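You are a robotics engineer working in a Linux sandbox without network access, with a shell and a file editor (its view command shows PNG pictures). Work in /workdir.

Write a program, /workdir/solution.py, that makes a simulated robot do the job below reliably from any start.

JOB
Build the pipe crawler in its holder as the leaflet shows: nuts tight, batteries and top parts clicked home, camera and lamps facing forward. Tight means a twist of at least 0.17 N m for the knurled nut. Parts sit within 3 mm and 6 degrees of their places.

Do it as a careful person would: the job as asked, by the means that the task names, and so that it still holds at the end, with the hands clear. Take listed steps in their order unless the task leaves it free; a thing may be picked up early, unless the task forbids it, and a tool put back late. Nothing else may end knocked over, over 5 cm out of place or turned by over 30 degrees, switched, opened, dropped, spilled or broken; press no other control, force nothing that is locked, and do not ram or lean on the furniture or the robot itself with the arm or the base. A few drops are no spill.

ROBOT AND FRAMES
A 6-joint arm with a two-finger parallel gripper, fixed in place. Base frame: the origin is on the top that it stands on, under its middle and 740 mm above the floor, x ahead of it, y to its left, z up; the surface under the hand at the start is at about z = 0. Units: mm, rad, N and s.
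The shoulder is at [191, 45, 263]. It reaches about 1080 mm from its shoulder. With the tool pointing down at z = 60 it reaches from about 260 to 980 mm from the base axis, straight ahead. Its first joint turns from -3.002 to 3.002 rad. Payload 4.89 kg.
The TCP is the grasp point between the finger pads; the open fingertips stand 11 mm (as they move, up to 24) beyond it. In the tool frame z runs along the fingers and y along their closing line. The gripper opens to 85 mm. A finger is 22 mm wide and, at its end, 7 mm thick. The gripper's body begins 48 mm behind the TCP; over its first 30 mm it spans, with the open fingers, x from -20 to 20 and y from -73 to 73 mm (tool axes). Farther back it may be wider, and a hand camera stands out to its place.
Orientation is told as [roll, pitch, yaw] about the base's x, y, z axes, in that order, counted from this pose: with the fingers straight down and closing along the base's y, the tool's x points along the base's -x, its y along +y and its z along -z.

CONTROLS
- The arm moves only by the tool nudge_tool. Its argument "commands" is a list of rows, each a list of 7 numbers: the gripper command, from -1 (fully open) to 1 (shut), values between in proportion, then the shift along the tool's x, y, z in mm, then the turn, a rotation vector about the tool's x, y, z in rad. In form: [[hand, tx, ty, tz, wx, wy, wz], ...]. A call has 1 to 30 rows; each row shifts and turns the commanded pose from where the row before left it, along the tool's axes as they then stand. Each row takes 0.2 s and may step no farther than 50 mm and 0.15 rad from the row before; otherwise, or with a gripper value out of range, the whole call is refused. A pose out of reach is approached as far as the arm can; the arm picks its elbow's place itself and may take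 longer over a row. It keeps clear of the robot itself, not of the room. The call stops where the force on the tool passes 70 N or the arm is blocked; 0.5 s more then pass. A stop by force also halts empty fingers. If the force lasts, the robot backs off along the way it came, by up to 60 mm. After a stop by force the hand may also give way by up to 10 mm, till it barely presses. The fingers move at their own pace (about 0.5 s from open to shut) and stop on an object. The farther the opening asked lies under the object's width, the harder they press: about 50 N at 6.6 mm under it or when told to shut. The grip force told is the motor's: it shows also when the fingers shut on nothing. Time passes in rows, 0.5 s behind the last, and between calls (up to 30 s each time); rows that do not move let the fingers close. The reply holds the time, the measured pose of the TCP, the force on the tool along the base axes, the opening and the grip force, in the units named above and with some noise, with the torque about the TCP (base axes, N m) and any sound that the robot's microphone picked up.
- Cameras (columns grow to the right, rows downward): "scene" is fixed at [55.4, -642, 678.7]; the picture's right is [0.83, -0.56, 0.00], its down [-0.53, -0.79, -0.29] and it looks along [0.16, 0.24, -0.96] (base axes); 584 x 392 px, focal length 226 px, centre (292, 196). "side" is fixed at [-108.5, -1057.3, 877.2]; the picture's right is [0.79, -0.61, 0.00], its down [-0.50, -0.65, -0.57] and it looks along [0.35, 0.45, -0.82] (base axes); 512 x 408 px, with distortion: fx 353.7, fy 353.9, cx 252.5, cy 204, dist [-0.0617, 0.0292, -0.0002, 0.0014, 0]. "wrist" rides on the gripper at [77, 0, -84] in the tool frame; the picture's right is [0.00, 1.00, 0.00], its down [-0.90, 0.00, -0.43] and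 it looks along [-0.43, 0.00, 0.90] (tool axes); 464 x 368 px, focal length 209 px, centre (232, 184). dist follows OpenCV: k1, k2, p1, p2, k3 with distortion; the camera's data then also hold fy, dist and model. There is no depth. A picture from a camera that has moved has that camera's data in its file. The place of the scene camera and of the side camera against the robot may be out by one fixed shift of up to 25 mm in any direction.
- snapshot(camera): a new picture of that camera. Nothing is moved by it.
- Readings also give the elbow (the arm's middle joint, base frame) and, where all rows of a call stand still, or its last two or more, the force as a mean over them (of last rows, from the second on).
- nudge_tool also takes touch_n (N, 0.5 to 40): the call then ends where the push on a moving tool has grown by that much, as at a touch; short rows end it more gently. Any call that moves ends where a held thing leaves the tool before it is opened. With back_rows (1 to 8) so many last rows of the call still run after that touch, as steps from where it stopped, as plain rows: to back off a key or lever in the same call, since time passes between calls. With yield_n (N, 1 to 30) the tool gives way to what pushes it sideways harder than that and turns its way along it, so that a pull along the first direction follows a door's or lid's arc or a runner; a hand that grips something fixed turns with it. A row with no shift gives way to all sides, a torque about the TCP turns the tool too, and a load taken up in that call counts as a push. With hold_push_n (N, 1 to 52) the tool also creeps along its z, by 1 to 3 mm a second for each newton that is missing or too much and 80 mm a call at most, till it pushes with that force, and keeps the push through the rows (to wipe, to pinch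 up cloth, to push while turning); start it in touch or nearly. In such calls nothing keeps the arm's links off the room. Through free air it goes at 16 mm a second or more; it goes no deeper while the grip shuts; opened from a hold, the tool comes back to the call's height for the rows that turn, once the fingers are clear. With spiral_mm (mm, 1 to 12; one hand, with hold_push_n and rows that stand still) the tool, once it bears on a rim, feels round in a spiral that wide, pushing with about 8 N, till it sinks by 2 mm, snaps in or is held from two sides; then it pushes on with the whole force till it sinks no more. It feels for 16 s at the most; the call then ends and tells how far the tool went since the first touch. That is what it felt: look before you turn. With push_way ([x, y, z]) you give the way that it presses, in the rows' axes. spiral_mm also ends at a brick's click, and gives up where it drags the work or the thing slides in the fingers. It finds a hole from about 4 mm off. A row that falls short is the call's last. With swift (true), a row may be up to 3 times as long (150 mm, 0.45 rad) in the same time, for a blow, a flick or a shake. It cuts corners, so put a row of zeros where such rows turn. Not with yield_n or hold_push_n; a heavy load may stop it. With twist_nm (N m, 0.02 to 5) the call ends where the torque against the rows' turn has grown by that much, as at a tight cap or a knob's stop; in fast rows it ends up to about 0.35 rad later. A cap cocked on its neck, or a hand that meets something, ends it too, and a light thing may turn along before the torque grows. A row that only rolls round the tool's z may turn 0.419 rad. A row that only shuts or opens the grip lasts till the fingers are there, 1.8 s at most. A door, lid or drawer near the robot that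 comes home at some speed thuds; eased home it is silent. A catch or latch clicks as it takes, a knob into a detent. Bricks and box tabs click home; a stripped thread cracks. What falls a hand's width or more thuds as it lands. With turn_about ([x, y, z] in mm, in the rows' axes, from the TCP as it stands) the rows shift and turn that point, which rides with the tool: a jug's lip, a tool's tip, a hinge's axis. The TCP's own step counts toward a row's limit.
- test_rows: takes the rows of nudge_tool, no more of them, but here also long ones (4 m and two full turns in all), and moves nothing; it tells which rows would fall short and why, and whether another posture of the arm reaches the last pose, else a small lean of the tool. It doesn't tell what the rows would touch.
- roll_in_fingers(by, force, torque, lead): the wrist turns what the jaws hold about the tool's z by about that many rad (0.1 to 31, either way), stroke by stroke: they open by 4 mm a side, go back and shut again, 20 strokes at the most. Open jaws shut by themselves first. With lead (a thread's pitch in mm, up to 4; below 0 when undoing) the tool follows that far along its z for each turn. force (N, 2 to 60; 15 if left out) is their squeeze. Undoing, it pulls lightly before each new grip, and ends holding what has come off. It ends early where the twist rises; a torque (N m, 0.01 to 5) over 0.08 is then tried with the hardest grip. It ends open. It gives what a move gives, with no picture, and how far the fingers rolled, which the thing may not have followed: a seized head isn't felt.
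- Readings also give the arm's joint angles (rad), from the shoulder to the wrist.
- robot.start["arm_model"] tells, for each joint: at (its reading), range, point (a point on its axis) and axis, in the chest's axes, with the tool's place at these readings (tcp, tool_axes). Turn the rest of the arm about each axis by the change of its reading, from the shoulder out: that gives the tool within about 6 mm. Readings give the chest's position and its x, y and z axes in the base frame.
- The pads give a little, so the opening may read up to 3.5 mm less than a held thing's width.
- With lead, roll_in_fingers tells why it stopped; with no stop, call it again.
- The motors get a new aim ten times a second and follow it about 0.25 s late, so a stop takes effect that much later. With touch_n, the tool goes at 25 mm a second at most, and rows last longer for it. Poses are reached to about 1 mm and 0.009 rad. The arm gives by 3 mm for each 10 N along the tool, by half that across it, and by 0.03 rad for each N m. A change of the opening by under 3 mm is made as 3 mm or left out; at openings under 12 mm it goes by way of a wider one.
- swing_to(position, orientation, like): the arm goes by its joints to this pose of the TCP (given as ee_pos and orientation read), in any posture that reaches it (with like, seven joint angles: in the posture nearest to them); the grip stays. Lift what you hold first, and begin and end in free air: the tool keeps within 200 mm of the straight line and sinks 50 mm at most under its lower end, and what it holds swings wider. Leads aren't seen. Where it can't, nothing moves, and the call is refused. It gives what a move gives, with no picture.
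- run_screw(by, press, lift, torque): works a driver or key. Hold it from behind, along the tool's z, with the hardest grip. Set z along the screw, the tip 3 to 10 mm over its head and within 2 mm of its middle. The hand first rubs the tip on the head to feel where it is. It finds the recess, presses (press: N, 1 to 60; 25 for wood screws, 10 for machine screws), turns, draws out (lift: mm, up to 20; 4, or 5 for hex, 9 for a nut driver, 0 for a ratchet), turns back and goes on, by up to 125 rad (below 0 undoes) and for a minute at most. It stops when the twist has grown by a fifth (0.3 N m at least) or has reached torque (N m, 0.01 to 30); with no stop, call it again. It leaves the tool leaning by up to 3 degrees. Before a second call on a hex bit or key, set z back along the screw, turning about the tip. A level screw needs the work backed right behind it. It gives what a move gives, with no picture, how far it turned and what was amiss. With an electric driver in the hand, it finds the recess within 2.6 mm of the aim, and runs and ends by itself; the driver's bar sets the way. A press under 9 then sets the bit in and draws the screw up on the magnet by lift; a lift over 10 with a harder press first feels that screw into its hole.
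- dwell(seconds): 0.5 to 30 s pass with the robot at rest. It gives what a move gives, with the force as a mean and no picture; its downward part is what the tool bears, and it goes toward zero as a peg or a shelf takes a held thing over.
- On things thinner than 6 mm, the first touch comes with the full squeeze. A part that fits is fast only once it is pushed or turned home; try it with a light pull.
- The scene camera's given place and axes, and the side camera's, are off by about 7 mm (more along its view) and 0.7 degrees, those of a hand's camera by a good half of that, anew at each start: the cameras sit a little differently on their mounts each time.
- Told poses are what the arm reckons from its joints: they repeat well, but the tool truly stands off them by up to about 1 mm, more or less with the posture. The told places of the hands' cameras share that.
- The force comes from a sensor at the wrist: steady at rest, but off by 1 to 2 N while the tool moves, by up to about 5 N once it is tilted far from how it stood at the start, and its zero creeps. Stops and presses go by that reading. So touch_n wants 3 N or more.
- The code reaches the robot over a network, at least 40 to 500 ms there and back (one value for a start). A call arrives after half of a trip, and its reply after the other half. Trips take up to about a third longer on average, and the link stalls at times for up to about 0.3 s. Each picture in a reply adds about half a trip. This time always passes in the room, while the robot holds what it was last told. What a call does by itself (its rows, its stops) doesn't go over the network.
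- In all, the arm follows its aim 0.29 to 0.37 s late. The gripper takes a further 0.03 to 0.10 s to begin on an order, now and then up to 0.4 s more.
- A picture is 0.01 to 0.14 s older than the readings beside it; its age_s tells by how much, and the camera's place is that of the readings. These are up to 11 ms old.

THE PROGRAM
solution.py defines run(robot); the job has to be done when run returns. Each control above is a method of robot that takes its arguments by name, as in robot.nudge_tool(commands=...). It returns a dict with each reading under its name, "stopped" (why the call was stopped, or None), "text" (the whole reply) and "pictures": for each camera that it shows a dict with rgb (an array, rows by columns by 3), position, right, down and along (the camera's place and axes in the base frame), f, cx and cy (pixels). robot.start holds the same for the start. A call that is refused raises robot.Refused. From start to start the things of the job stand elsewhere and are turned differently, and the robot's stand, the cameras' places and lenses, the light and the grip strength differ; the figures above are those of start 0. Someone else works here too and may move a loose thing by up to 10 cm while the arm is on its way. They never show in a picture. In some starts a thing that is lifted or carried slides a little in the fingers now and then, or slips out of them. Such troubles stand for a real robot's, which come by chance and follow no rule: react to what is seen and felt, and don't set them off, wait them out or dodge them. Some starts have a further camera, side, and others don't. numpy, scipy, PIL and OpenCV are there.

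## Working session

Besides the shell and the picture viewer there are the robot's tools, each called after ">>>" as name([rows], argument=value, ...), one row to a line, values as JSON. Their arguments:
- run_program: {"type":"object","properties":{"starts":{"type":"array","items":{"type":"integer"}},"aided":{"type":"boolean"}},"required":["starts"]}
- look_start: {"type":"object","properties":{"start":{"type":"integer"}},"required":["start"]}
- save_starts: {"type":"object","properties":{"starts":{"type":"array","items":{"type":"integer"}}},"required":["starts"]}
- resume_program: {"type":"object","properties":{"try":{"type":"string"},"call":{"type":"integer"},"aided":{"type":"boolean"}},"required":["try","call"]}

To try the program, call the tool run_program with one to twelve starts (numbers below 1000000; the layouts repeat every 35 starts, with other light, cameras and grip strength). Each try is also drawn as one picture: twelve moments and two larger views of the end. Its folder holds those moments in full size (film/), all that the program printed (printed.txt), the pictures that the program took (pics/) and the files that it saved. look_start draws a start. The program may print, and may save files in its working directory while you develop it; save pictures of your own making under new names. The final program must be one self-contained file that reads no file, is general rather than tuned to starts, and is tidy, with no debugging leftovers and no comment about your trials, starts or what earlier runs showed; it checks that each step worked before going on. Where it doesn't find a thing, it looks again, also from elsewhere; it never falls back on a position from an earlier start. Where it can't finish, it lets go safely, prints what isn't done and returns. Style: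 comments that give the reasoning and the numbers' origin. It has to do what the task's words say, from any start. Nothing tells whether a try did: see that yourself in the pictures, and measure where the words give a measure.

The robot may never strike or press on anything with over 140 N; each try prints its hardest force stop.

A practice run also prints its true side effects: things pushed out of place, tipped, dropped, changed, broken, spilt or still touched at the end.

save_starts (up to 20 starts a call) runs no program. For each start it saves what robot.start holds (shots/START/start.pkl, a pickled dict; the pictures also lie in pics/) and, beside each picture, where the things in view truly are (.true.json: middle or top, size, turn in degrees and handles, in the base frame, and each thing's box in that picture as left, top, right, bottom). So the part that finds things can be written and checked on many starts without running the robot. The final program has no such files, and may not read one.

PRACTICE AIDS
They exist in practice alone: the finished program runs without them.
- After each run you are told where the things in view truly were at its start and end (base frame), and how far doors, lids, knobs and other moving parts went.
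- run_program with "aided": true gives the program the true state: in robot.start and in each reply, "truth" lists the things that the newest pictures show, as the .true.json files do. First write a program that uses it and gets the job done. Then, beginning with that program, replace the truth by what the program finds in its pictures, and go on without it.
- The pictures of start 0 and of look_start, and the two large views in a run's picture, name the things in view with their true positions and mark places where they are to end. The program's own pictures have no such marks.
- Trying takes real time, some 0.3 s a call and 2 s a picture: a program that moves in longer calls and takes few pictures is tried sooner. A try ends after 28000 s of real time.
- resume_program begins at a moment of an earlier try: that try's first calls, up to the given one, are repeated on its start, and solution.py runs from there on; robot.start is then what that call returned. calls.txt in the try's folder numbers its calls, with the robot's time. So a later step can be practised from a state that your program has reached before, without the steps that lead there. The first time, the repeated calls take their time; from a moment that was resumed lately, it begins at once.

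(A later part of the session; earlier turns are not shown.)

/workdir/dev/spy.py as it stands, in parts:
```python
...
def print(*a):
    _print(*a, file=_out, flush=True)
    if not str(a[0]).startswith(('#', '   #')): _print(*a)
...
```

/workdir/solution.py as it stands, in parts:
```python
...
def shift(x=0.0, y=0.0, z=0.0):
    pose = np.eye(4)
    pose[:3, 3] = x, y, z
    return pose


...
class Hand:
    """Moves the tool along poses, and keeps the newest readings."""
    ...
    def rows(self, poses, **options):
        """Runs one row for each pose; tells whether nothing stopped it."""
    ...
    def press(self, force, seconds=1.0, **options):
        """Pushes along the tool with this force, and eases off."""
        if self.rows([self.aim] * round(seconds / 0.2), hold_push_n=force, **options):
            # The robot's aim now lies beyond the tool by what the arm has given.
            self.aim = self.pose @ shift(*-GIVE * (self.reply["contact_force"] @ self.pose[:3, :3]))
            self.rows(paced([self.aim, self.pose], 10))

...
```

>>> run_program(starts=[315,316,317,318,319,320,321,322,323,324,325,326])

```text
start 315: the program ran to its end; ended at 1528 s after 470 calls; force stops 0; side effects: none; picture: runs/020_start315/film.png
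truly, at the start (base frame, mm): wheel axle middle [282.0, -315.0, 33.0], turned -26.0 degrees; wheel axle middle [280.0, -129.0, 33.0], turned -43.0 degrees; gear motor middle [404.0, -204.0, 19.0], turned -112.0 degrees; crawler cover middle [442.0, -757.0, 18.0], turned 70.0 degrees; battery pack middle [162.0, -249.0, 12.0], turned 12.0 degrees; knurled nut middle [256.0, -716.0, 8.0], turned -70.0 degrees; battery pack middle [398.0, -365.0, 12.0], turned -35.0 degrees; knurled nut middle [206.0, -747.0, 8.0], turned 58.0 degrees; camera mast middle [296.0, -809.0, 12.0], turned -97.0 degrees; camera head middle [186.0, -633.0, 16.0], turned 47.0 degrees; head lamp middle [391.0, -500.0, 10.0], turned -178.0 degrees; head lamp middle [376.0, -590.0, 10.0], turned 89.0 degrees; stub antenna middle [80.0, -965.0, 8.0], turned 138.0 degrees; crawler hull middle [270.0, -520.0, 52.0], turned -90.0 degrees; crawler leaflet middle [565.0, -300.0, 133.0], turned -88.0 degrees
truly, at the end (base frame, mm): wheel axle middle [270.0, -441.0, 38.0], turned -90.0 degrees; wheel axle middle [271.0, -600.0, 38.0], turned -89.0 degrees; gear motor middle [270.0, -520.0, 46.0], turned -90.0 degrees; crawler cover middle [270.0, -521.0, 61.0], turned -90.0 degrees; battery pack middle [271.0, -558.0, 46.0], turned -90.0 degrees; knurled nut middle [270.0, -461.0, 78.0], turned -62.0 degrees; battery pack middle [270.0, -484.0, 46.0], turned -90.0 degrees; knurled nut middle [271.0, -581.0, 78.0], turned 63.0 degrees; camera mast middle [270.0, -521.0, 95.0], turned 0.0 degrees; camera head middle [270.0, -523.0, 131.0], turned -90.0 degrees; head lamp middle [286.0, -617.0, 85.0], turned -91.0 degrees; head lamp middle [254.0, -616.0, 85.0], turned -90.0 degrees; stub antenna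 middle [270.0, -427.0, 99.0], turned -180.0 degrees; crawler hull middle [270.0, -521.0, 52.0], turned -90.0 degrees; crawler leaflet middle [565.0, -300.0, 133.0], turned -88.0 degrees
wheel axle: it slipped from the grip
camera mast: it slipped from the grip
antenna: it slipped from the grip
head lamp: something is in the way
the crawler is built

start 316: the program ran to its end; ended at 1323 s after 384 calls; force stops 0; side effects: none; picture: runs/020_start316/film.png
truly, at the start (base frame, mm): wheel axle middle [473.0, -435.0, 33.0], turned -21.0 degrees; wheel axle middle [454.0, -98.0, 33.0], turned 135.0 degrees; gear motor middle [488.0, -11.0, 19.0], turned -33.0 degrees; crawler cover middle [625.0, -534.0, 18.0], turned -139.0 degrees; battery pack middle [315.0, -80.0, 12.0], turned 158.0 degrees; knurled nut middle [726.0, -530.0, 8.0], turned -65.0 degrees; battery pack middle [473.0, -284.0, 12.0], turned -24.0 degrees; knurled nut middle [759.0, -575.0, 8.0], turned 49.0 degrees; camera mast middle [893.0, -544.0, 12.0], turned -94.0 degrees; camera head middle [778.0, -394.0, 16.0], turned -47.0 degrees; head lamp middle [709.0, -224.0, 10.0], turned -178.0 degrees; head lamp middle [762.0, -670.0, 10.0], turned 75.0 degrees; stub antenna middle [888.0, -271.0, 8.0], turned 154.0 degrees; crawler hull middle [594.0, -283.0, 52.0], turned -45.0 degrees
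truly, at the end (base frame, mm): wheel axle middle [650.0, -339.0, 38.0], turned -45.0 degrees; wheel axle middle [535.0, -228.0, 38.0], turned 136.0 degrees; gear motor middle [594.0, -283.0, 46.0], turned -45.0 degrees; crawler cover middle [593.0, -282.0, 61.0], turned -44.0 degrees; battery pack middle [620.0, -309.0, 46.0], turned -45.0 degrees; knurled nut middle [551.0, -240.0, 78.0], turned -93.0 degrees; battery pack middle [567.0, -256.0, 46.0], turned -45.0 degrees; knurled nut middle [636.0, -325.0, 78.0], turned 39.0 degrees; camera mast middle [593.0, -282.0, 95.0], turned -44.0 degrees; camera head middle [595.0, -285.0, 131.0], turned -44.0 degrees; head lamp middle [650.0, -361.0, 85.0], turned -44.0 degrees; head lamp middle [673.0, -338.0, 85.0], turned -44.0 degrees; stub antenna middle [526.0, -217.0, 99.0], turned -134.0 degrees; crawler hull middle [593.0, -283.0, 52.0], turned -45.0 degrees; crawler leaflet middle [648.0, 34.0, 133.0], turned -45.0 degrees
battery pack: it slipped from the grip
the crawler is built

start 317: the program ran to its end; ended at 1439 s after 381 calls; force stops 0; side effects: none; picture: runs/020_start317/film.png
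truly, at the start (base frame, mm): wheel axle middle [398.0, -18.0, 33.0], turned -37.0 degrees; wheel axle middle [241.0, -120.0, 33.0], turned -20.0 degrees; gear motor middle [563.0, -128.0, 19.0], turned -83.0 degrees; crawler cover middle [847.0, 42.0, 18.0], turned 89.0 degrees; battery pack middle [430.0, -205.0, 12.0], turned -33.0 degrees; knurled nut middle [560.0, 56.0, 8.0], turned 48.0 degrees; battery pack middle [469.0, 103.0, 12.0], turned -69.0 degrees; knurled nut middle [516.0, -255.0, 8.0], turned 159.0 degrees; camera mast middle [995.0, 2.0, 12.0], turned 42.0 degrees; camera head middle [884.0, -289.0, 16.0], turned -28.0 degrees; head lamp middle [945.0, -134.0, 10.0], turned -102.0 degrees; head lamp middle [696.0, -144.0, 10.0], turned -9.0 degrees; stub antenna middle [789.0, -269.0, 8.0], turned 55.0 degrees; crawler hull middle [620.0, -30.0, 52.0], turned 0.0 degrees
truly, at the end (base frame, mm): wheel axle middle [541.0, -30.0, 38.0], turned 1.0 degrees; wheel axle middle [699.0, -27.0, 38.0], turned 1.0 degrees; gear motor middle [620.0, -30.0, 46.0], turned -179.0 degrees; crawler cover middle [619.0, -29.0, 61.0], turned 1.0 degrees; battery pack middle [657.0, -30.0, 46.0], turned 1.0 degrees; knurled nut middle [560.0, -31.0, 78.0], turned 12.0 degrees; battery pack middle [583.0, -31.0, 46.0], turned -179.0 degrees; knurled nut middle [680.0, -29.0, 78.0], turned -170.0 degrees; camera mast middle [619.0, -29.0, 95.0], turned -89.0 degrees; camera head middle [621.0, -29.0, 131.0], turned 1.0 degrees; head lamp middle [715.0, -12.0, 85.0], turned 1.0 degrees; head lamp middle [715.0, -44.0, 85.0], turned 1.0 degrees; stub antenna middle [525.0, -30.0, 99.0], turned -89.0 degrees; crawler hull middle [620.0, -30.0, 52.0], turned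 1.0 degrees; crawler leaflet middle [387.0, 264.0, 133.0], turned -1.0 degrees
the crawler is built

start 318: the program ran to its end; ended at 1337 s after 388 calls; force stops 1, the hardest at 70 N; side effects: none; picture: runs/020_start318/film.png
truly, at the start (base frame, mm): wheel axle middle [617.0, -94.0, 33.0], turned -112.0 degrees; wheel axle middle [350.0, 40.0, 33.0], turned -144.0 degrees; gear motor middle [488.0, 129.0, 19.0], turned 90.0 degrees; crawler cover middle [716.0, -397.0, 18.0], turned -140.0 degrees; battery pack middle [257.0, -57.0, 12.0], turned -25.0 degrees; knurled nut middle [418.0, -125.0, 8.0], turned 115.0 degrees; battery pack middle [353.0, 153.0, 12.0], turned 3.0 degrees; knurled nut middle [524.0, -567.0, 8.0], turned 5.0 degrees; camera mast middle [385.0, -238.0, 12.0], turned -25.0 degrees; camera head middle [796.0, -484.0, 16.0], turned 89.0 degrees; head lamp middle [889.0, -188.0, 10.0], turned -79.0 degrees; head lamp middle [504.0, -313.0, 10.0], turned 57.0 degrees; stub antenna middle [475.0, -264.0, 8.0], turned 15.0 degrees; crawler hull middle [559.0, -177.0, 52.0], turned -45.0 degrees
truly, at the end (base frame, mm): wheel axle middle [503.0, -121.0, 38.0], turned -44.0 degrees; wheel axle middle [615.0, -232.0, 38.0], turned 136.0 degrees; gear motor middle [558.0, -177.0, 46.0], turned 136.0 degrees; crawler cover middle [558.0, -177.0, 61.0], turned -44.0 degrees; battery pack middle [532.0, -151.0, 47.0], turned -44.0 degrees; knurled nut middle [516.0, -135.0, 78.0], turned 32.0 degrees; battery pack middle [586.0, -202.0, 46.0], turned -44.0 degrees; knurled nut middle [602.0, -219.0, 78.0], turned 14.0 degrees; camera mast middle [558.0, -177.0, 95.0], turned -44.0 degrees; camera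 head middle [560.0, -179.0, 131.0], turned -44.0 degrees; head lamp middle [638.0, -232.0, 85.0], turned -45.0 degrees; head lamp middle [616.0, -255.0, 85.0], turned -44.0 degrees; stub antenna middle [490.0, -112.0, 99.0], turned 136.0 degrees; crawler hull middle [559.0, -177.0, 52.0], turned -44.0 degrees; crawler leaflet middle [633.0, 186.0, 133.0], turned -45.0 degrees
the crawler is built

start 319: the program ran to its end; ended at 1720 s after 494 calls; force stops 0; side effects: none; picture: runs/020_start319/film.png
truly, at the start (base frame, mm): wheel axle middle [314.0, -293.0, 33.0], turned -121.0 degrees; wheel axle middle [322.0, -142.0, 33.0], turned -54.0 degrees; gear motor middle [530.0, -11.0, 19.0], turned -4.0 degrees; crawler cover middle [958.0, -329.0, 18.0], turned -78.0 degrees; battery pack middle [479.0, -129.0, 12.0], turned 149.0 degrees; knurled nut middle [431.0, -240.0, 8.0], turned -43.0 degrees; battery pack middle [464.0, -442.0, 12.0], turned 58.0 degrees; knurled nut middle [495.0, -331.0, 8.0], turned 20.0 degrees; camera mast middle [723.0, -687.0, 12.0], turned -6.0 degrees; camera head middle [690.0, -217.0, 16.0], turned 129.0 degrees; head lamp middle [728.0, -300.0, 10.0], turned 145.0 degrees; head lamp middle [785.0, -409.0, 10.0], turned -171.0 degrees; stub antenna middle [542.0, -522.0, 8.0], turned 134.0 degrees; crawler leaflet middle [716.0, 24.0, 133.0], turned -48.0 degrees; crawler hull middle [594.0, -283.0, 52.0], turned -45.0 degrees
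truly, at the end (base frame, mm): wheel axle middle [650.0, -337.0, 38.0], turned -45.0 degrees; wheel axle middle [537.0, -228.0, 38.0], turned -44.0 degrees; gear motor middle [594.0, -283.0, 46.0], turned 135.0 degrees; crawler cover middle [594.0, -284.0, 61.0], turned -45.0 degrees; battery pack middle [567.0, -257.0, 46.0], turned 135.0 degrees; knurled nut middle [636.0, -325.0, 78.0], turned -111.0 degrees; battery pack middle [620.0, -309.0, 46.0], turned -45.0 degrees; knurled nut middle [551.0, -240.0, 78.0], turned 41.0 degrees; camera mast middle [594.0, -284.0, 95.0], turned -45.0 degrees; camera head middle [595.0, -286.0, 131.0], turned -45.0 degrees; head lamp middle [650.0, -363.0, 85.0], turned -45.0 degrees; head lamp middle [673.0, -341.0, 85.0], turned -45.0 degrees; stub antenna middle [527.0, -218.0, 99.0], turned -135.0 degrees; crawler hull middle [594.0, -283.0, 52.0], turned -45.0 degrees; crawler leaflet middle [716.0, 24.0, 133.0], turned -48.0 degrees
battery pack: it slipped from the grip
battery pack: it slipped from the grip
battery pack: it slipped from the grip
antenna: it slipped from the grip
the crawler is built

start 320: the program ran to its end; ended at 1521 s after 431 calls; force stops 0; side effects: none; picture: runs/020_start320/film.png
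truly, at the start (base frame, mm): wheel axle middle [465.0, -288.0, 33.0], turned -81.0 degrees; wheel axle middle [418.0, -146.0, 33.0], turned 42.0 degrees; gear motor middle [644.0, -72.0, 19.0], turned 55.0 degrees; crawler cover middle [992.0, -387.0, 18.0], turned 35.0 degrees; battery pack middle [527.0, -52.0, 12.0], turned -3.0 degrees; knurled nut middle [838.0, -223.0, 8.0], turned -8.0 degrees; battery pack middle [383.0, 20.0, 12.0], turned -28.0 degrees; knurled nut middle [732.0, -195.0, 8.0], turned 56.0 degrees; camera mast middle [789.0, -348.0, 12.0], turned 95.0 degrees; camera head middle [698.0, -568.0, 16.0], turned -42.0 degrees; head lamp middle [650.0, -491.0, 10.0], turned 39.0 degrees; head lamp middle [919.0, -545.0, 10.0], turned 36.0 degrees; stub antenna middle [692.0, -422.0, 8.0], turned -158.0 degrees; crawler hull middle [629.0, -247.0, 52.0], turned -45.0 degrees
truly, at the end (base frame, mm): wheel axle middle [573.0, -191.0, 38.0], turned -45.0 degrees; wheel axle middle [685.0, -303.0, 38.0], turned -45.0 degrees; gear motor middle [629.0, -247.0, 46.0], turned 135.0 degrees; crawler cover middle [628.0, -247.0, 61.0], turned -44.0 degrees; battery pack middle [603.0, -221.0, 46.0], turned 135.0 degrees; knurled nut middle [672.0, -289.0, 78.0], turned -32.0 degrees; battery pack middle [655.0, -273.0, 46.0], turned 135.0 degrees; knurled nut middle [586.0, -205.0, 78.0], turned 42.0 degrees; camera mast middle [628.0, -247.0, 95.0], turned -44.0 degrees; camera head middle [630.0, -248.0, 131.0], turned -45.0 degrees; head lamp middle [686.0, -325.0, 85.0], turned -44.0 degrees; head lamp middle [708.0, -302.0, 85.0], turned -44.0 degrees; stub antenna middle [561.0, -181.0, 99.0], turned -44.0 degrees; crawler hull middle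 [629.0, -247.0, 52.0], turned -45.0 degrees; crawler leaflet middle [703.0, 80.0, 133.0], turned -46.0 degrees
battery pack: the fingers missed it
battery pack: it slipped from the grip
head lamp: the fingers missed it
the crawler is built

start 321: the program ran to its end; ended at 1558 s after 415 calls; force stops 0; side effects: none; picture: runs/020_start321/film.png
truly, at the start (base frame, mm): wheel axle middle [299.0, -480.0, 33.0], turned -69.0 degrees; wheel axle middle [74.0, -272.0, 33.0], turned -58.0 degrees; gear motor middle [498.0, -301.0, 19.0], turned 21.0 degrees; crawler cover middle [620.0, -577.0, 18.0], turned 143.0 degrees; battery pack middle [240.0, -330.0, 12.0], turned 140.0 degrees; knurled nut middle [520.0, -361.0, 8.0], turned 136.0 degrees; battery pack middle [320.0, -123.0, 12.0], turned -88.0 degrees; knurled nut middle [552.0, -424.0, 8.0], turned -80.0 degrees; camera mast middle [543.0, -660.0, 12.0], turned -103.0 degrees; camera head middle [610.0, -827.0, 16.0], turned -97.0 degrees; head lamp middle [437.0, -584.0, 10.0], turned -49.0 degrees; head lamp middle [620.0, -373.0, 10.0], turned 128.0 degrees; stub antenna middle [760.0, -385.0, 8.0], turned 17.0 degrees; crawler hull middle [417.0, -389.0, 52.0], turned -45.0 degrees; crawler leaflet middle [576.0, -124.0, 133.0], turned -43.0 degrees
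truly, at the end (base frame, mm): wheel axle middle [361.0, -334.0, 38.0], turned -46.0 degrees; wheel axle middle [473.0, -445.0, 38.0], turned -45.0 degrees; gear motor middle [418.0, -389.0, 46.0], turned -45.0 degrees; crawler cover middle [417.0, -389.0, 61.0], turned -45.0 degrees; battery pack middle [391.0, -363.0, 46.0], turned 135.0 degrees; knurled nut middle [375.0, -347.0, 78.0], turned 101.0 degrees; battery pack middle [444.0, -415.0, 46.0], turned -45.0 degrees; knurled nut middle [460.0, -432.0, 78.0], turned 145.0 degrees; camera mast middle [417.0, -389.0, 95.0], turned 135.0 degrees; camera head middle [418.0, -391.0, 131.0], turned -46.0 degrees; head lamp middle [473.0, -468.0, 85.0], turned -46.0 degrees; head lamp middle [496.0, -446.0, 85.0], turned -46.0 degrees; stub antenna middle [350.0, -322.0, 99.0], turned -44.0 degrees; crawler hull middle [418.0, -389.0, 52.0], turned -45.0 degrees; crawler leaflet middle [576.0, -124.0, 133.0], turned -43.0 degrees
battery pack: it slipped from the grip
camera head: it slipped from the grip
the crawler is built

start 322: the program ran to its end; ended at 1447 s after 424 calls; force stops 0; side effects: none; picture: runs/020_start322/film.png
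truly, at the start (base frame, mm): wheel axle middle [614.0, -383.0, 33.0], turned 173.0 degrees; wheel axle middle [458.0, -331.0, 33.0], turned 25.0 degrees; gear motor middle [413.0, -47.0, 19.0], turned 118.0 degrees; crawler cover middle [853.0, -350.0, 18.0], turned -46.0 degrees; battery pack middle [471.0, 8.0, 12.0], turned -142.0 degrees; knurled nut middle [931.0, -189.0, 8.0], turned 90.0 degrees; battery pack middle [411.0, 73.0, 12.0], turned 35.0 degrees; knurled nut middle [724.0, -145.0, 8.0], turned 69.0 degrees; camera mast middle [923.0, -543.0, 12.0], turned -2.0 degrees; camera head middle [760.0, -424.0, 16.0], turned 130.0 degrees; head lamp middle [805.0, -98.0, 10.0], turned 44.0 degrees; head lamp middle [752.0, -209.0, 10.0], turned -140.0 degrees; stub antenna middle [834.0, -670.0, 8.0], turned 41.0 degrees; crawler hull middle [594.0, -212.0, 52.0], turned -45.0 degrees
truly, at the end (base frame, mm): wheel axle middle [649.0, -267.0, 38.0], turned 135.0 degrees; wheel axle middle [538.0, -156.0, 38.0], turned -45.0 degrees; gear motor middle [594.0, -211.0, 46.0], turned 135.0 degrees; crawler cover middle [594.0, -211.0, 61.0], turned -45.0 degrees; battery pack middle [568.0, -185.0, 46.0], turned -45.0 degrees; knurled nut middle [636.0, -254.0, 78.0], turned 64.0 degrees; battery pack middle [620.0, -237.0, 46.0], turned -45.0 degrees; knurled nut middle [552.0, -169.0, 78.0], turned 49.0 degrees; camera mast middle [594.0, -211.0, 95.0], turned -45.0 degrees; camera head middle [596.0, -213.0, 131.0], turned -45.0 degrees; head lamp middle [674.0, -267.0, 85.0], turned -46.0 degrees; head lamp middle [651.0, -290.0, 85.0], turned -45.0 degrees; stub antenna middle [527.0, -145.0, 99.0], turned -134.0 degrees; crawler hull middle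 [594.0, -211.0, 52.0], turned -45.0 degrees; crawler leaflet middle [613.0, 175.0, 133.0], turned -48.0 degrees
wheel axle: it slipped from the grip
gear motor: it slipped from the grip
camera mast: something is in the way over its seat
the crawler is built

start 323: the program ran to its end; ended at 1536 s after 435 calls; force stops 0; side effects: none; picture: runs/020_start323/film.png
truly, at the start (base frame, mm): wheel axle middle [479.0, -145.0, 33.0], turned 91.0 degrees; wheel axle middle [278.0, -31.0, 33.0], turned -162.0 degrees; gear motor middle [450.0, -30.0, 19.0], turned 159.0 degrees; crawler cover middle [1003.0, 36.0, 18.0], turned -155.0 degrees; battery pack middle [728.0, 67.0, 12.0], turned -131.0 degrees; knurled nut middle [830.0, 162.0, 8.0], turned 34.0 degrees; battery pack middle [563.0, -273.0, 12.0], turned -133.0 degrees; knurled nut middle [952.0, -227.0, 8.0], turned -5.0 degrees; camera mast middle [682.0, -124.0, 12.0], turned 5.0 degrees; camera head middle [529.0, 60.0, 16.0], turned 100.0 degrees; head lamp middle [757.0, -118.0, 10.0], turned -149.0 degrees; head lamp middle [718.0, -243.0, 10.0], turned 52.0 degrees; stub antenna middle [662.0, -186.0, 8.0], turned -4.0 degrees; crawler leaflet middle [502.0, 223.0, 133.0], turned -2.0 degrees
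truly, at the end (base frame, mm): wheel axle middle [541.0, -31.0, 38.0], turned 180.0 degrees; wheel axle middle [699.0, -31.0, 38.0], turned 180.0 degrees; gear motor middle [620.0, -31.0, 46.0], turned 180.0 degrees; crawler cover middle [621.0, -31.0, 61.0], turned 0.0 degrees; battery pack middle [583.0, -30.0, 46.0], turned -180.0 degrees; knurled nut middle [560.0, -30.0, 78.0], turned -5.0 degrees; battery pack middle [657.0, -30.0, 47.0], turned 0.0 degrees; knurled nut middle [680.0, -30.0, 78.0], turned -37.0 degrees; camera mast middle [621.0, -31.0, 95.0], turned 180.0 degrees; camera head middle [623.0, -31.0, 131.0], turned 0.0 degrees; head lamp middle [717.0, -47.0, 85.0], turned 0.0 degrees; head lamp middle [717.0, -15.0, 85.0], turned 0.0 degrees; stub antenna middle [527.0, -31.0, 99.0], turned 0.0 degrees; crawler hull middle [620.0, -30.0, 52.0], turned 0.0 degrees; crawler leaflet middle [502.0, 223.0, 133.0], turned -2.0 degrees
battery pack: the fingers missed it
camera head: it slipped from the grip
antenna: it slipped from the grip
the crawler is built

start 324: the program ran to its end; ended at 1484 s after 413 calls; force stops 0; side effects: none; picture: runs/020_start324/film.png
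truly, at the start (base frame, mm): wheel axle middle [460.0, -414.0, 33.0], turned -88.0 degrees; wheel axle middle [341.0, -2.0, 33.0], turned 172.0 degrees; gear motor middle [423.0, -154.0, 19.0], turned -118.0 degrees; crawler cover middle [850.0, -406.0, 18.0], turned 34.0 degrees; battery pack middle [550.0, -140.0, 12.0], turned -146.0 degrees; knurled nut middle [811.0, -174.0, 8.0], turned 117.0 degrees; battery pack middle [284.0, -284.0, 12.0], turned -156.0 degrees; knurled nut middle [691.0, -610.0, 8.0], turned 25.0 degrees; camera mast middle [926.0, -539.0, 12.0], turned 24.0 degrees; camera head middle [718.0, -246.0, 16.0], turned -25.0 degrees; head lamp middle [699.0, -671.0, 10.0], turned -43.0 degrees; head lamp middle [768.0, -665.0, 10.0], turned -3.0 degrees; stub antenna middle [613.0, -502.0, 8.0], turned -130.0 degrees
truly, at the end (base frame, mm): wheel axle middle [538.0, -227.0, 38.0], turned -45.0 degrees; wheel axle middle [648.0, -339.0, 38.0], turned 134.0 degrees; gear motor middle [594.0, -283.0, 46.0], turned -46.0 degrees; crawler cover middle [594.0, -283.0, 61.0], turned -45.0 degrees; battery pack middle [568.0, -256.0, 46.0], turned -46.0 degrees; knurled nut middle [552.0, -240.0, 78.0], turned 86.0 degrees; battery pack middle [620.0, -309.0, 46.0], turned -46.0 degrees; knurled nut middle [636.0, -326.0, 78.0], turned 36.0 degrees; camera mast middle [594.0, -283.0, 95.0], turned -45.0 degrees; camera head middle [596.0, -285.0, 131.0], turned -45.0 degrees; head lamp middle [651.0, -362.0, 85.0], turned -45.0 degrees; head lamp middle [673.0, -340.0, 85.0], turned -45.0 degrees; stub antenna middle [528.0, -216.0, 99.0], turned -134.0 degrees; crawler hull middle [594.0, -283.0, 52.0], turned -46.0 degrees; crawler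 leaflet middle [629.0, 79.0, 133.0], turned -46.0 degrees
knurled nut: the fingers missed it
the crawler is built

start 325: the program ran to its end; ended at 1257 s after 361 calls; force stops 0; side effects: none; picture: runs/020_start325/film.png
truly, at the start (base frame, mm): wheel axle middle [790.0, -218.0, 33.0], turned -18.0 degrees; wheel axle middle [499.0, -90.0, 33.0], turned -40.0 degrees; gear motor middle [401.0, -253.0, 19.0], turned 111.0 degrees; crawler cover middle [560.0, -493.0, 18.0], turned 136.0 degrees; battery pack middle [527.0, -319.0, 12.0], turned -114.0 degrees; knurled nut middle [865.0, -401.0, 8.0], turned 119.0 degrees; battery pack middle [420.0, 80.0, 12.0], turned 63.0 degrees; knurled nut middle [980.0, -226.0, 8.0], turned 68.0 degrees; camera mast middle [803.0, -368.0, 12.0], turned 82.0 degrees; camera head middle [627.0, -65.0, 16.0], turned 15.0 degrees; head lamp middle [837.0, -709.0, 10.0], turned -158.0 degrees; head lamp middle [848.0, -508.0, 10.0], turned -80.0 degrees; stub antenna middle [749.0, -496.0, 8.0], turned -11.0 degrees; crawler leaflet middle [673.0, 101.0, 133.0], turned -43.0 degrees; crawler hull middle [629.0, -247.0, 52.0], turned -45.0 degrees
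truly, at the end (base frame, mm): wheel axle middle [687.0, -302.0, 38.0], turned -44.0 degrees; wheel axle middle [573.0, -192.0, 38.0], turned -44.0 degrees; gear motor middle [629.0, -248.0, 46.0], turned 136.0 degrees; crawler cover middle [630.0, -247.0, 61.0], turned -44.0 degrees; battery pack middle [603.0, -222.0, 46.0], turned -44.0 degrees; knurled nut middle [587.0, -206.0, 78.0], turned 101.0 degrees; battery pack middle [656.0, -273.0, 46.0], turned -44.0 degrees; knurled nut middle [673.0, -289.0, 78.0], turned 69.0 degrees; camera mast middle [630.0, -247.0, 95.0], turned -44.0 degrees; camera head middle [632.0, -248.0, 131.0], turned -44.0 degrees; head lamp middle [710.0, -302.0, 85.0], turned -44.0 degrees; head lamp middle [688.0, -325.0, 85.0], turned -44.0 degrees; stub antenna middle [563.0, -181.0, 99.0], turned -44.0 degrees; crawler hull middle [630.0, -247.0, 52.0], turned -44.0 degrees; crawler leaflet middle [673.0, 101.0, 133.0], turned -43.0 degrees
wheel axle: something is in the way
the crawler is built

start 326: the program ran to its end; ended at 1173 s after 334 calls; force stops 0; side effects: none; picture: runs/020_start326/film.png
truly, at the start (base frame, mm): wheel axle middle [282.0, -311.0, 33.0], turned -47.0 degrees; wheel axle middle [377.0, -140.0, 33.0], turned -41.0 degrees; gear motor middle [378.0, -278.0, 19.0], turned 164.0 degrees; crawler cover middle [897.0, -337.0, 18.0], turned -18.0 degrees; battery pack middle [415.0, -413.0, 12.0], turned 81.0 degrees; knurled nut middle [539.0, -542.0, 8.0], turned 45.0 degrees; battery pack middle [501.0, -75.0, 12.0], turned -111.0 degrees; knurled nut middle [763.0, -463.0, 8.0], turned 19.0 degrees; camera mast middle [629.0, -209.0, 12.0], turned -61.0 degrees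; camera head middle [511.0, -452.0, 16.0], turned 179.0 degrees; head lamp middle [682.0, -552.0, 10.0], turned -18.0 degrees; head lamp middle [672.0, -446.0, 10.0], turned 106.0 degrees; stub antenna middle [643.0, -655.0, 8.0], turned -68.0 degrees; crawler hull middle [559.0, -318.0, 52.0], turned -45.0 degrees
truly, at the end (base frame, mm): wheel axle middle [614.0, -374.0, 38.0], turned -45.0 degrees; wheel axle middle [504.0, -261.0, 38.0], turned -45.0 degrees; gear motor middle [559.0, -318.0, 46.0], turned 135.0 degrees; crawler cover middle [559.0, -318.0, 61.0], turned -45.0 degrees; battery pack middle [533.0, -292.0, 46.0], turned 136.0 degrees; knurled nut middle [516.0, -276.0, 78.0], turned 57.0 degrees; battery pack middle [585.0, -344.0, 46.0], turned 135.0 degrees; knurled nut middle [602.0, -360.0, 78.0], turned 15.0 degrees; camera mast middle [559.0, -318.0, 95.0], turned -136.0 degrees; camera head middle [561.0, -320.0, 131.0], turned -45.0 degrees; head lamp middle [638.0, -375.0, 85.0], turned -45.0 degrees; head lamp middle [616.0, -398.0, 85.0], turned -45.0 degrees; stub antenna middle [493.0, -251.0, 99.0], turned -45.0 degrees; crawler hull middle [559.0, -318.0, 52.0], turned -45.0 degrees; crawler leaflet middle [621.0, 29.0, 133.0], turned -43.0 degrees
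the crawler is built
```

```bash
cd /workdir/runs; cp ../solution.py ../dev/solution_020.py; ls 020_start318 020_start318/pics | head -20; cat 020_start318/printed.txt; head -c 600 020_start318/calls.txt; grep -n -i "force\|limit\|blocked" 020_start318/calls.txt | head; grep -h "verdict" 01[67]*/log.txt | grep -o "pack [0-9./-]*" | cut -d/ -f2 | sort | uniq -c
```

```text
020_start318:
calls.txt
film
film.png
pics
printed.txt
solution.py

020_start318/pics:
000_scene.json
000_scene.png
000_side.json
000_side.png
000_wrist.json
000_wrist.png
003_wrist.json
003_wrist.png
006_wrist.json
006_wrist.png
009_wrist.json
the crawler is built
1 3.0 s nudge_tool
2 4.9 s nudge_tool
3 5.1 s snapshot
4 7.9 s nudge_tool
5 8.0 s snapshot
6 10.6 s nudge_tool
7 10.7 s snapshot
8 16.9 s nudge_tool
9 17.0 s snapshot
10 22.8 s nudge_tool
11 23.0 s snapshot
12 29.9 s nudge_tool
13 32.0 s nudge_tool
14 32.2 s snapshot
15 35.9 s nudge_tool
16 36.0 s snapshot
17 39.7 s nudge_tool
18 39.8 s snapshot
19 43.7 s nudge_tool
20 43.8 s snapshot
21 46.5 s nudge_tool
22 46.7 s snapshot
23 50.1 s nudge_tool
24 50.2 s snapshot
25 53.0 s nudge_tool
26 53.1 s snapshot
27 55.7 s nudge_tool
28 55.8 s snapshot
29 58.6 s nudge_tool
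30 58.8 s snapshot
31 61.1 s nu      2 -0.6
     46 0.4
```

View /workdir/runs/020_start318/film.png

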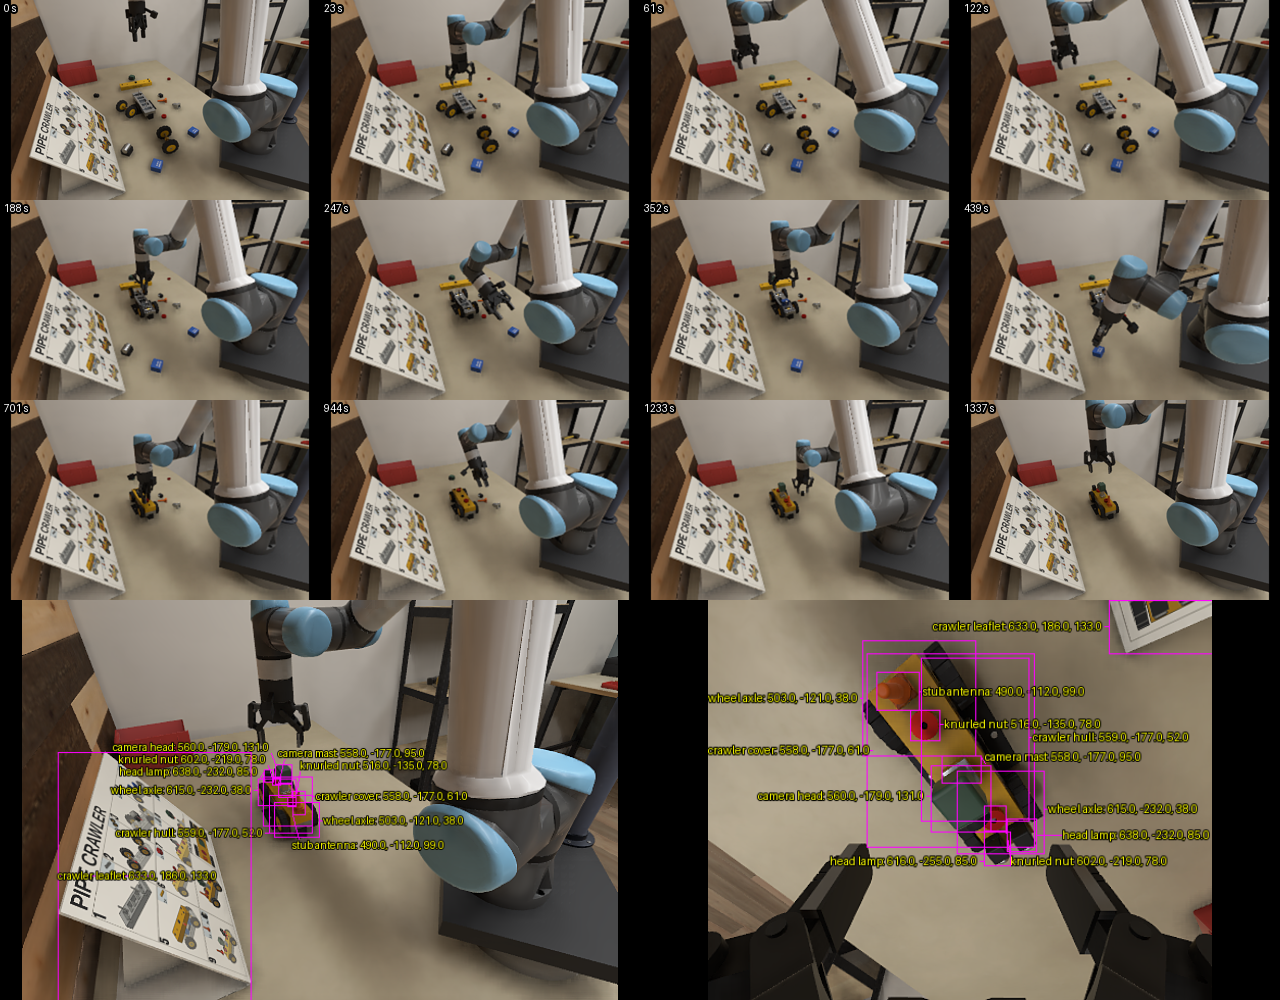

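```bash
cd /workdir/runs; awk '{d=$2-p; p=$2; printf "%s:%s%s(%.1f) ", $1, substr($4,1,1), (NR%10==0? "@" $2:""), d}' 020_start318/calls.txt | fold -w 220; echo; grep -h -A3 "carry" 017_start197/log.txt | grep -B2 -A1 snap | cut -c1-220 | head -20
```

```text
1:n(3.0) 2:n(1.9) 3:s(0.2) 4:n(2.8) 5:s(0.1) 6:n(2.6) 7:s(0.1) 8:n(6.2) 9:s(0.1) 10:n@22.8(5.8) 11:s(0.2) 12:n(6.9) 13:n(2.1) 14:s(0.2) 15:n(3.7) 16:s(0.1) 17:n(3.7) 18:s(0.1) 19:n(3.9) 20:s@43.8(0.1) 21:n(2.7) 22:s(0.2)
 23:n(3.4) 24:s(0.1) 25:n(2.8) 26:s(0.1) 27:n(2.6) 28:s(0.1) 29:n(2.8) 30:s@58.8(0.2) 31:n(2.3) 32:s(0.1) 33:n(35.6) 34:s(0.2) 35:n(2.7) 36:s(0.2) 37:n(7.1) 38:n(3.7) 39:s(0.1) 40:n@113.6(2.8) 41:s(0.1) 42:n(2.6) 43:s(0.
1) 44:n(2.7) 45:s(0.1) 46:n(2.3) 47:s(0.2) 48:n(10.5) 49:s(0.2) 50:n@137.5(5.1) 51:n(1.1) 52:n(2.1) 53:n(3.4) 54:s(0.1) 55:n(3.8) 56:n(4.7) 57:n(1.4) 58:n(1.9) 59:n(1.5) 60:s@157.7(0.2) 61:n(6.1) 62:s(0.1) 63:n(7.8) 64:s
(0.1) 65:n(5.4) 66:n(1.1) 67:n(2.1) 68:n(3.8) 69:s(0.2) 70:n@188.2(3.8) 71:n(4.8) 72:n(1.1) 73:n(2.0) 74:n(1.5) 75:s(0.2) 76:n(6.1) 77:s(0.1) 78:n(4.9) 79:s(0.2) 80:n@214.2(5.1) 81:n(1.7) 82:n(2.1) 83:n(2.8) 84:s(0.1) 85
:n(4.0) 86:n(5.0) 87:n(1.2) 88:n(2.1) 89:n(1.4) 90:s@234.7(0.1) 91:n(6.2) 92:s(0.1) 93:n(6.0) 94:s(0.1) 95:n(5.6) 96:n(1.7) 97:n(2.1) 98:n(3.0) 99:s(0.1) 100:n@264.2(4.6) 101:n(2.6) 102:n(1.1) 103:n(2.1) 104:n(4.0) 105:s
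(0.1) 106:n(5.5) 107:n(1.3) 108:n(2.2) 109:n(3.8) 110:s@287.0(0.1) 111:n(4.6) 112:n(2.8) 113:n(1.1) 114:n(2.1) 115:n(3.5) 116:s(0.1) 117:n(5.3) 118:n(1.1) 119:n(2.2) 120:n@312.6(2.8) 121:s(0.2) 122:n(4.0) 123:n(3.2) 124:
n(9.2) 125:n(7.1) 126:n(2.7) 127:n(1.3) 128:n(2.0) 129:n(1.9) 130:n@345.6(1.4) 131:s(0.1) 132:n(6.2) 133:s(0.1) 134:n(6.0) 135:n(4.6) 136:n(2.0) 137:n(1.4) 138:n(8.1) 139:n(7.4) 140:n@382.6(1.1) 141:n(1.9) 142:n(3.4) 143
:s(0.1) 144:n(5.4) 145:n(1.3) 146:n(2.1) 147:n(1.8) 148:s(0.1) 149:n(4.5) 150:n@405.9(2.7) 151:n(1.1) 152:n(2.1) 153:n(3.2) 154:s(0.2) 155:n(3.3) 156:s(0.2) 157:n(5.3) 158:n(1.3) 159:n(2.1) 160:n@425.8(1.1) 161:s(0.2) 16
2:n(4.4) 163:n(2.7) 164:n(1.1) 165:n(2.2) 166:n(2.6) 167:s(0.2) 168:n(5.7) 169:n(1.1) 170:n@448.1(2.1) 171:n(4.1) 172:s(0.1) 173:n(4.7) 174:n(2.8) 175:n(1.1) 176:n(2.1) 177:n(3.5) 178:s(0.1) 179:n(5.7) 180:n@474.0(1.7) 1
81:n(1.9) 182:n(3.0) 183:s(0.1) 184:n(4.1) 185:n(3.3) 186:n(9.1) 187:n(1.7) 188:n(2.0) 189:n(3.8) 190:s@503.1(0.1) 191:n(6.8) 192:n(1.9) 193:n(2.1) 194:n(3.8) 195:s(0.1) 196:n(3.2) 197:n(6.7) 198:n(1.8) 199:n(1.1) 200:n@
532.7(2.1) 201:n(1.4) 202:s(0.1) 203:n(6.2) 204:s(0.1) 205:n(5.9) 206:s(0.1) 207:n(5.3) 208:n(1.3) 209:n(2.1) 210:n@558.6(3.4) 211:s(0.1) 212:n(4.2) 213:n(2.7) 214:n(6.1) 215:r(59.8) 216:r(69.4) 217:r(23.3) 218:n(0.9) 21
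9:n(2.1) 220:n@729.2(2.0) 221:s(0.1) 222:n(6.2) 223:s(0.1) 224:n(7.1) 225:n(1.1) 226:s(0.1) 227:n(5.1) 228:n(1.7) 229:n(2.1) 230:n@755.9(3.1) 231:s(0.2) 232:n(4.2) 233:n(3.1) 234:n(6.6) 235:r(61.5) 236:r(60.3) 237:r(34.1
) 238:n(1.5) 239:n(2.1) 240:n@931.3(1.8) 241:s(0.1) 242:n(5.3) 243:s(0.1) 244:n(7.3) 245:n(2.9) 246:s(0.2) 247:n(5.2) 248:n(1.1) 249:n(2.1) 250:n@961.4(5.8) 251:s(0.1) 252:n(4.7) 253:n(2.8) 254:n(1.1) 255:n(2.3) 256:n(3.
1) 257:s(0.1) 258:n(5.1) 259:n(1.3) 260:n@984.1(2.1) 261:n(2.5) 262:s(0.2) 263:n(4.2) 264:n(3.7) 265:n(7.8) 266:n(1.1) 267:n(2.0) 268:n(3.5) 269:s(0.2) 270:n@1014.6(5.3) 271:n(1.7) 272:n(2.1) 273:n(2.0) 274:s(0.1) 275:n(
4.3) 276:n(2.7) 277:n(1.1) 278:n(2.1) 279:n(6.6) 280:s@1037.5(0.2) 281:n(5.5) 282:n(1.7) 283:n(2.1) 284:n(4.8) 285:s(0.1) 286:n(4.7) 287:n(2.6) 288:n(1.1) 289:n(2.1) 290:n@1066.8(4.6) 291:s(0.2) 292:n(5.5) 293:n(1.1) 294
:n(2.1) 295:n(5.7) 296:s(0.1) 297:n(4.4) 298:n(2.9) 299:n(11.1) 300:n@1101.0(1.1) 301:n(2.1) 302:n(5.2) 303:s(0.2) 304:n(5.0) 305:n(1.3) 306:n(1.9) 307:n(2.4) 308:s(0.1) 309:n(4.4) 310:n@1126.2(2.6) 311:n(1.1) 312:n(1.9)
 313:n(3.7) 314:s(0.1) 315:n(5.1) 316:n(1.3) 317:n(2.1) 318:n(4.5) 319:s(0.1) 320:n@1150.4(4.3) 321:n(2.6) 322:n(1.1) 323:n(2.1) 324:n(2.8) 325:s(0.2) 326:n(5.0) 327:n(1.7) 328:n(2.0) 329:n(3.3) 330:s@1171.3(0.1) 331:n(4
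.3) 332:n(3.4) 333:n(8.0) 334:n(1.1) 335:n(2.1) 336:n(7.3) 337:s(0.3) 338:n(5.9) 339:n(1.7) 340:n@1207.5(2.1) 341:n(5.8) 342:s(0.1) 343:n(4.4) 344:n(2.7) 345:n(1.2) 346:n(2.1) 347:n(3.0) 348:s(0.1) 349:n(5.7) 350:n@1234.
3(1.7) 351:n(2.1) 352:n(4.0) 353:s(0.1) 354:n(4.5) 355:n(2.6) 356:n(5.8) 357:n(1.5) 358:n(1.9) 359:n(2.7) 360:s@1259.7(0.2) 361:n(5.4) 362:n(1.7) 363:n(2.1) 364:n(4.8) 365:s(0.2) 366:n(4.6) 367:n(2.5) 368:n(1.2) 369:n(2.
1) 370:n@1287.2(2.9) 371:s(0.2) 372:n(5.8) 373:n(1.2) 374:n(1.9) 375:n(4.7) 376:s(0.2) 377:n(4.5) 378:n(3.5) 379:n(9.1) 380:n@1319.8(1.5) 381:n(2.0) 382:n(1.8) 383:s(0.1) 384:n(6.9) 385:n(1.5) 386:s(0.1) 387:n(4.7) 388:s
(0.1) 
#123 t=310 carry  err [ 0.5 -1.1 -0.3] 1deg tilt 0/1 z 130 
   #125 nudg {touch_: 4} d=[-0.4 -0.2 15.4] F=[0.2, -0.3, -0.5] gap=36.0 stopped in row 9: TOUCH
   #126 nudg {hold_p: 50, spiral: 3} d=[-0.4 -1.  -0.4] F=[0.2, -0.1, 0.5] gap=36.0 went: [-0.3, -0.3, -12.8] | heard: snap | stopped in row 5: SANK
#130 t=329 locate battery pack [0.77, 0.77] True err [ 0.9 -1.3  0.3] 0deg tilt 90/90 z 12 
--
#146 t=372 carry  err [ 1.  -1.8 -0.9] 0deg tilt 0/0 z 133 
   #148 nudg {touch_: 4} d=[ 0.3 -0.4 14.4] F=[0.5, -0.8, -0.2] gap=36.0 stopped in row 10: TOUCH
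   #149 nudg {hold_p: 50, spiral: 3} d=[ 0.5 -1.9 -1.9] F=[-2.1, 0.1, 2.9] gap=36.0 went: [0.2, -1.1, -15.7] | heard: snap | stopped in row 5: SANK
#153 t=391 locate cover [0.85, 0.85] True err [ 0.5  0.1 -0.8] 0deg tilt 0/0 z 18 
--
#238 t=902 carry  err [ 0.7 -0.5  0.6] 1deg tilt 0/1 z 180 
   #240 nudg {touch_: 4} d=[-0.3 -0.7  1. ] F=[0.1, -0.8, -0.7] gap=18.0 stopped in row 13: TOUCH
   #241 nudg {hold_p: 50, spiral: 3} d=[-0.9 -1.2 -0.6] F=[-1.1, 0.4, 0.6] gap=18.0 went: [-0.9, -0.8, -1.5] | heard: snap | stopped in row 5: SANK
#245 t=924 locate camera head [0.77, 0.78] True err [ 1.2 -0.5  0.2] 0deg tilt 90/90 z 16 
--
#272 t=992 carry  err [-0.5  0.1  0.2] 1deg tilt 0/1 z 217 
   #274 nudg {touch_: 4} d=[-0.3 -0.4  7.3] F=[-0.8, 0.6, 1.0] gap=32.0 stopped in row 8: TOUCH
   #275 nudg {hold_p: 50, spiral: 3} d=[-0.9 -0.5 -1.3] F=[0.0, 0.1, 0.9] gap=32.0 went: [0.1, -0.1, -7.5] | heard: snap | stopped in row 5: SANK
#279 t=1010 locate antenna [0.81, 0.81] True err [0.1 0.5 1. ] 0deg tilt 98/98 z 8 
--
```

```bash
cd /workdir/dev; cat > probe_head.py <<'EOF'

def brief(o):
    keep = [l for l in o['text'].split('\n') if l.split(':')[0] not in ('joint angles', 'elbow', 'chest position', 'chest axes', 'truth') and not l.startswith('joints allow')]
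    return ' | '.join(keep)[:520]
def truth(robot, name):
    o = robot.snapshot(camera='wrist')
    return [(t['centre'], t.get('tilt'), t.get('yaw'), t.get('turn')) for t in o['truth'] if t['name'] in name]
EOF
cat > /tmp/p.py <<'EOF'
def run(robot):
    h = Hand(robot); h.opening = 0.0
    print('start', brief(robot.start)); print(truth(robot, ('battery pack', 'crawler hull')))
    for f, k in ((50, dict(spiral_mm=3)), (50, dict(spiral_mm=6))):
        h.press(f, **k); print(k, brief(h.reply)); print(truth(robot, ('battery pack', 'crawler hull')))
    h.rows([h.aim] * 10, hold_push_n=52); print(brief(h.reply)); print(truth(robot, ('battery pack', 'crawler hull')))
EOF
cat src/*.py probe_head.py /tmp/p.py > ../solution.py; cat ../runs/020_start318/pics/121_wrist.json | head -c 300
```

```text
cat: ../runs/020_start318/pics/121_wrist.json: No such file or directory
```

>>> resume_program(try="020_start318", call=123, aided=true)

```text
start 318: the program ran to its end; ended at 342 s after 7 calls; force stops 0; side effects: pc pack0 is still touched; picture: runs/021_start318/film.png
truly, at the start (base frame, mm): wheel axle middle [617.0, -94.0, 33.0], turned -112.0 degrees; wheel axle middle [350.0, 40.0, 33.0], turned -144.0 degrees; gear motor middle [488.0, 129.0, 19.0], turned 90.0 degrees; crawler cover middle [716.0, -397.0, 18.0], turned -140.0 degrees; battery pack middle [257.0, -57.0, 12.0], turned -25.0 degrees; knurled nut middle [418.0, -125.0, 8.0], turned 115.0 degrees; battery pack middle [353.0, 153.0, 12.0], turned 3.0 degrees; knurled nut middle [524.0, -567.0, 8.0], turned 5.0 degrees; camera mast middle [385.0, -238.0, 12.0], turned -25.0 degrees; camera head middle [796.0, -484.0, 16.0], turned 89.0 degrees; head lamp middle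 [889.0, -188.0, 10.0], turned -79.0 degrees; head lamp middle [504.0, -313.0, 10.0], turned 57.0 degrees; stub antenna middle [475.0, -264.0, 8.0], turned 15.0 degrees; crawler hull middle [559.0, -177.0, 52.0], turned -45.0 degrees
truly, at the end (base frame, mm): wheel axle middle [502.0, -120.0, 38.0], turned -45.0 degrees; wheel axle middle [613.0, -233.0, 38.0], turned 135.0 degrees; gear motor middle [558.0, -177.0, 46.0], turned 135.0 degrees; crawler cover middle [716.0, -397.0, 18.0], turned -140.0 degrees; battery pack middle [532.0, -151.0, 46.0], turned -45.0 degrees; knurled nut middle [418.0, -125.0, 8.0], turned 115.0 degrees; battery pack middle [353.0, 153.0, 12.0], turned 3.0 degrees; knurled nut middle [524.0, -567.0, 8.0], turned 5.0 degrees; camera mast middle [385.0, -238.0, 12.0], turned -25.0 degrees; camera head middle [796.0, -484.0, 16.0], turned 89.0 degrees; head lamp middle [889.0, -188.0, 10.0], turned -79.0 degrees; head lamp middle [504.0, -313.0, 10.0], turned 57.0 degrees; stub antenna middle [475.0, -264.0, 8.0], turned 15.0 degrees; crawler hull middle [558.0, -177.0, 52.0], turned -45.0 degrees; crawler leaflet middle [633.0, 186.0, 133.0], turned -45.0 degrees
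start t: 320.0 | ee_pos: [531.9, -151.1, 83.1] | orientation: [0.005, 0.0, -0.789] | contact_force: [1.5, -0.8, 0.5] | moment: [-0.05, 0.16, -0.01] | finger_gap: 36.0 | finger_force: 61.2 | stopped in row 13: the force on the tool changed by as much as was asked; the commanded pose now lies on the row's line, as far along as the tool got
[([532.0, -150.0, 59.0], 1, -45.0, None), ([353.0, 153.0, 12.0], 90, 3.0, None), ([558.0, -176.0, 52.0], 0, -45.0, None)]
{'spiral_mm': 3} t: 331.4 | ee_pos: [534.6, -150.6, 70.9] | orientation: [-0.026, 0.044, -0.784] | contact_force: [2.1, -1.4, -6.4] | mean force: [0.19, -0.79, 8.83] | moment: [-0.08, 0.04, -0.01] | finger_gap: 36.0 | finger_force: 60.4 | the tool went since the first touch: [2.6, 0.1, -11.0] | heard: snap | stopped in row 5: it sank and bears again, or is held from two sides; the commanded pose is now the measured one
[([533.0, -150.0, 47.0], 3, -45.0, None), ([353.0, 153.0, 12.0], 90, 3.0, None), ([559.0, -176.0, 53.0], 0, -45.0, None)]
{'spiral_mm': 6} t: 338.9 | ee_pos: [532.8, -151.7, 69.5] | orientation: [-0.007, 0.031, -0.778] | contact_force: [0.4, 0.3, -0.4] | mean force: [0.39, -0.29, 11.68] | moment: [0.05, 0.11, 0.04] | finger_gap: 36.0 | finger_force: 60.5 | the tool went since the first touch: [-1.7, -1.0, -0.4] | stopped in row 5: it sank and bears again, or is held from two sides; the commanded pose is now the measured one
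[([532.0, -151.0, 46.0], 2, -45.0, None), ([353.0, 153.0, 12.0], 90, 3.0, None), ([558.0, -176.0, 52.0], 0, -45.0, None)]
t: 341.8 | ee_pos: [532.8, -151.7, 69.5] | orientation: [-0.007, 0.028, -0.78] | contact_force: [-12.6, 8.3, 51.6] | mean force: [-11.01, 7.1, 44.17] | moment: [0.09, 0.3, -0.04] | finger_gap: 36.0 | finger_force: 60.5
[([532.0, -151.0, 46.0], 2, -45.0, None), ([353.0, 153.0, 12.0], 90, 3.0, None), ([558.0, -177.0, 52.0], 0, -45.0, None)]
```

```bash
cd /workdir/dev; cat > /tmp/p.py <<'EOF'
def run(robot):
    h = Hand(robot); h.opening = 0.0
    print('start', brief(robot.start)); print(truth(robot, ('battery pack', 'crawler hull')))
    for k in range(3):
        h.rows([shift(z=2) @ h.aim] + [shift(z=2) @ h.aim] * 3); print(brief(h.reply)[:330]); print(truth(robot, ('battery pack', 'crawler hull')))
EOF
cat src/*.py probe_head.py /tmp/p.py > ../solution.py
```

```text
(no output)
```

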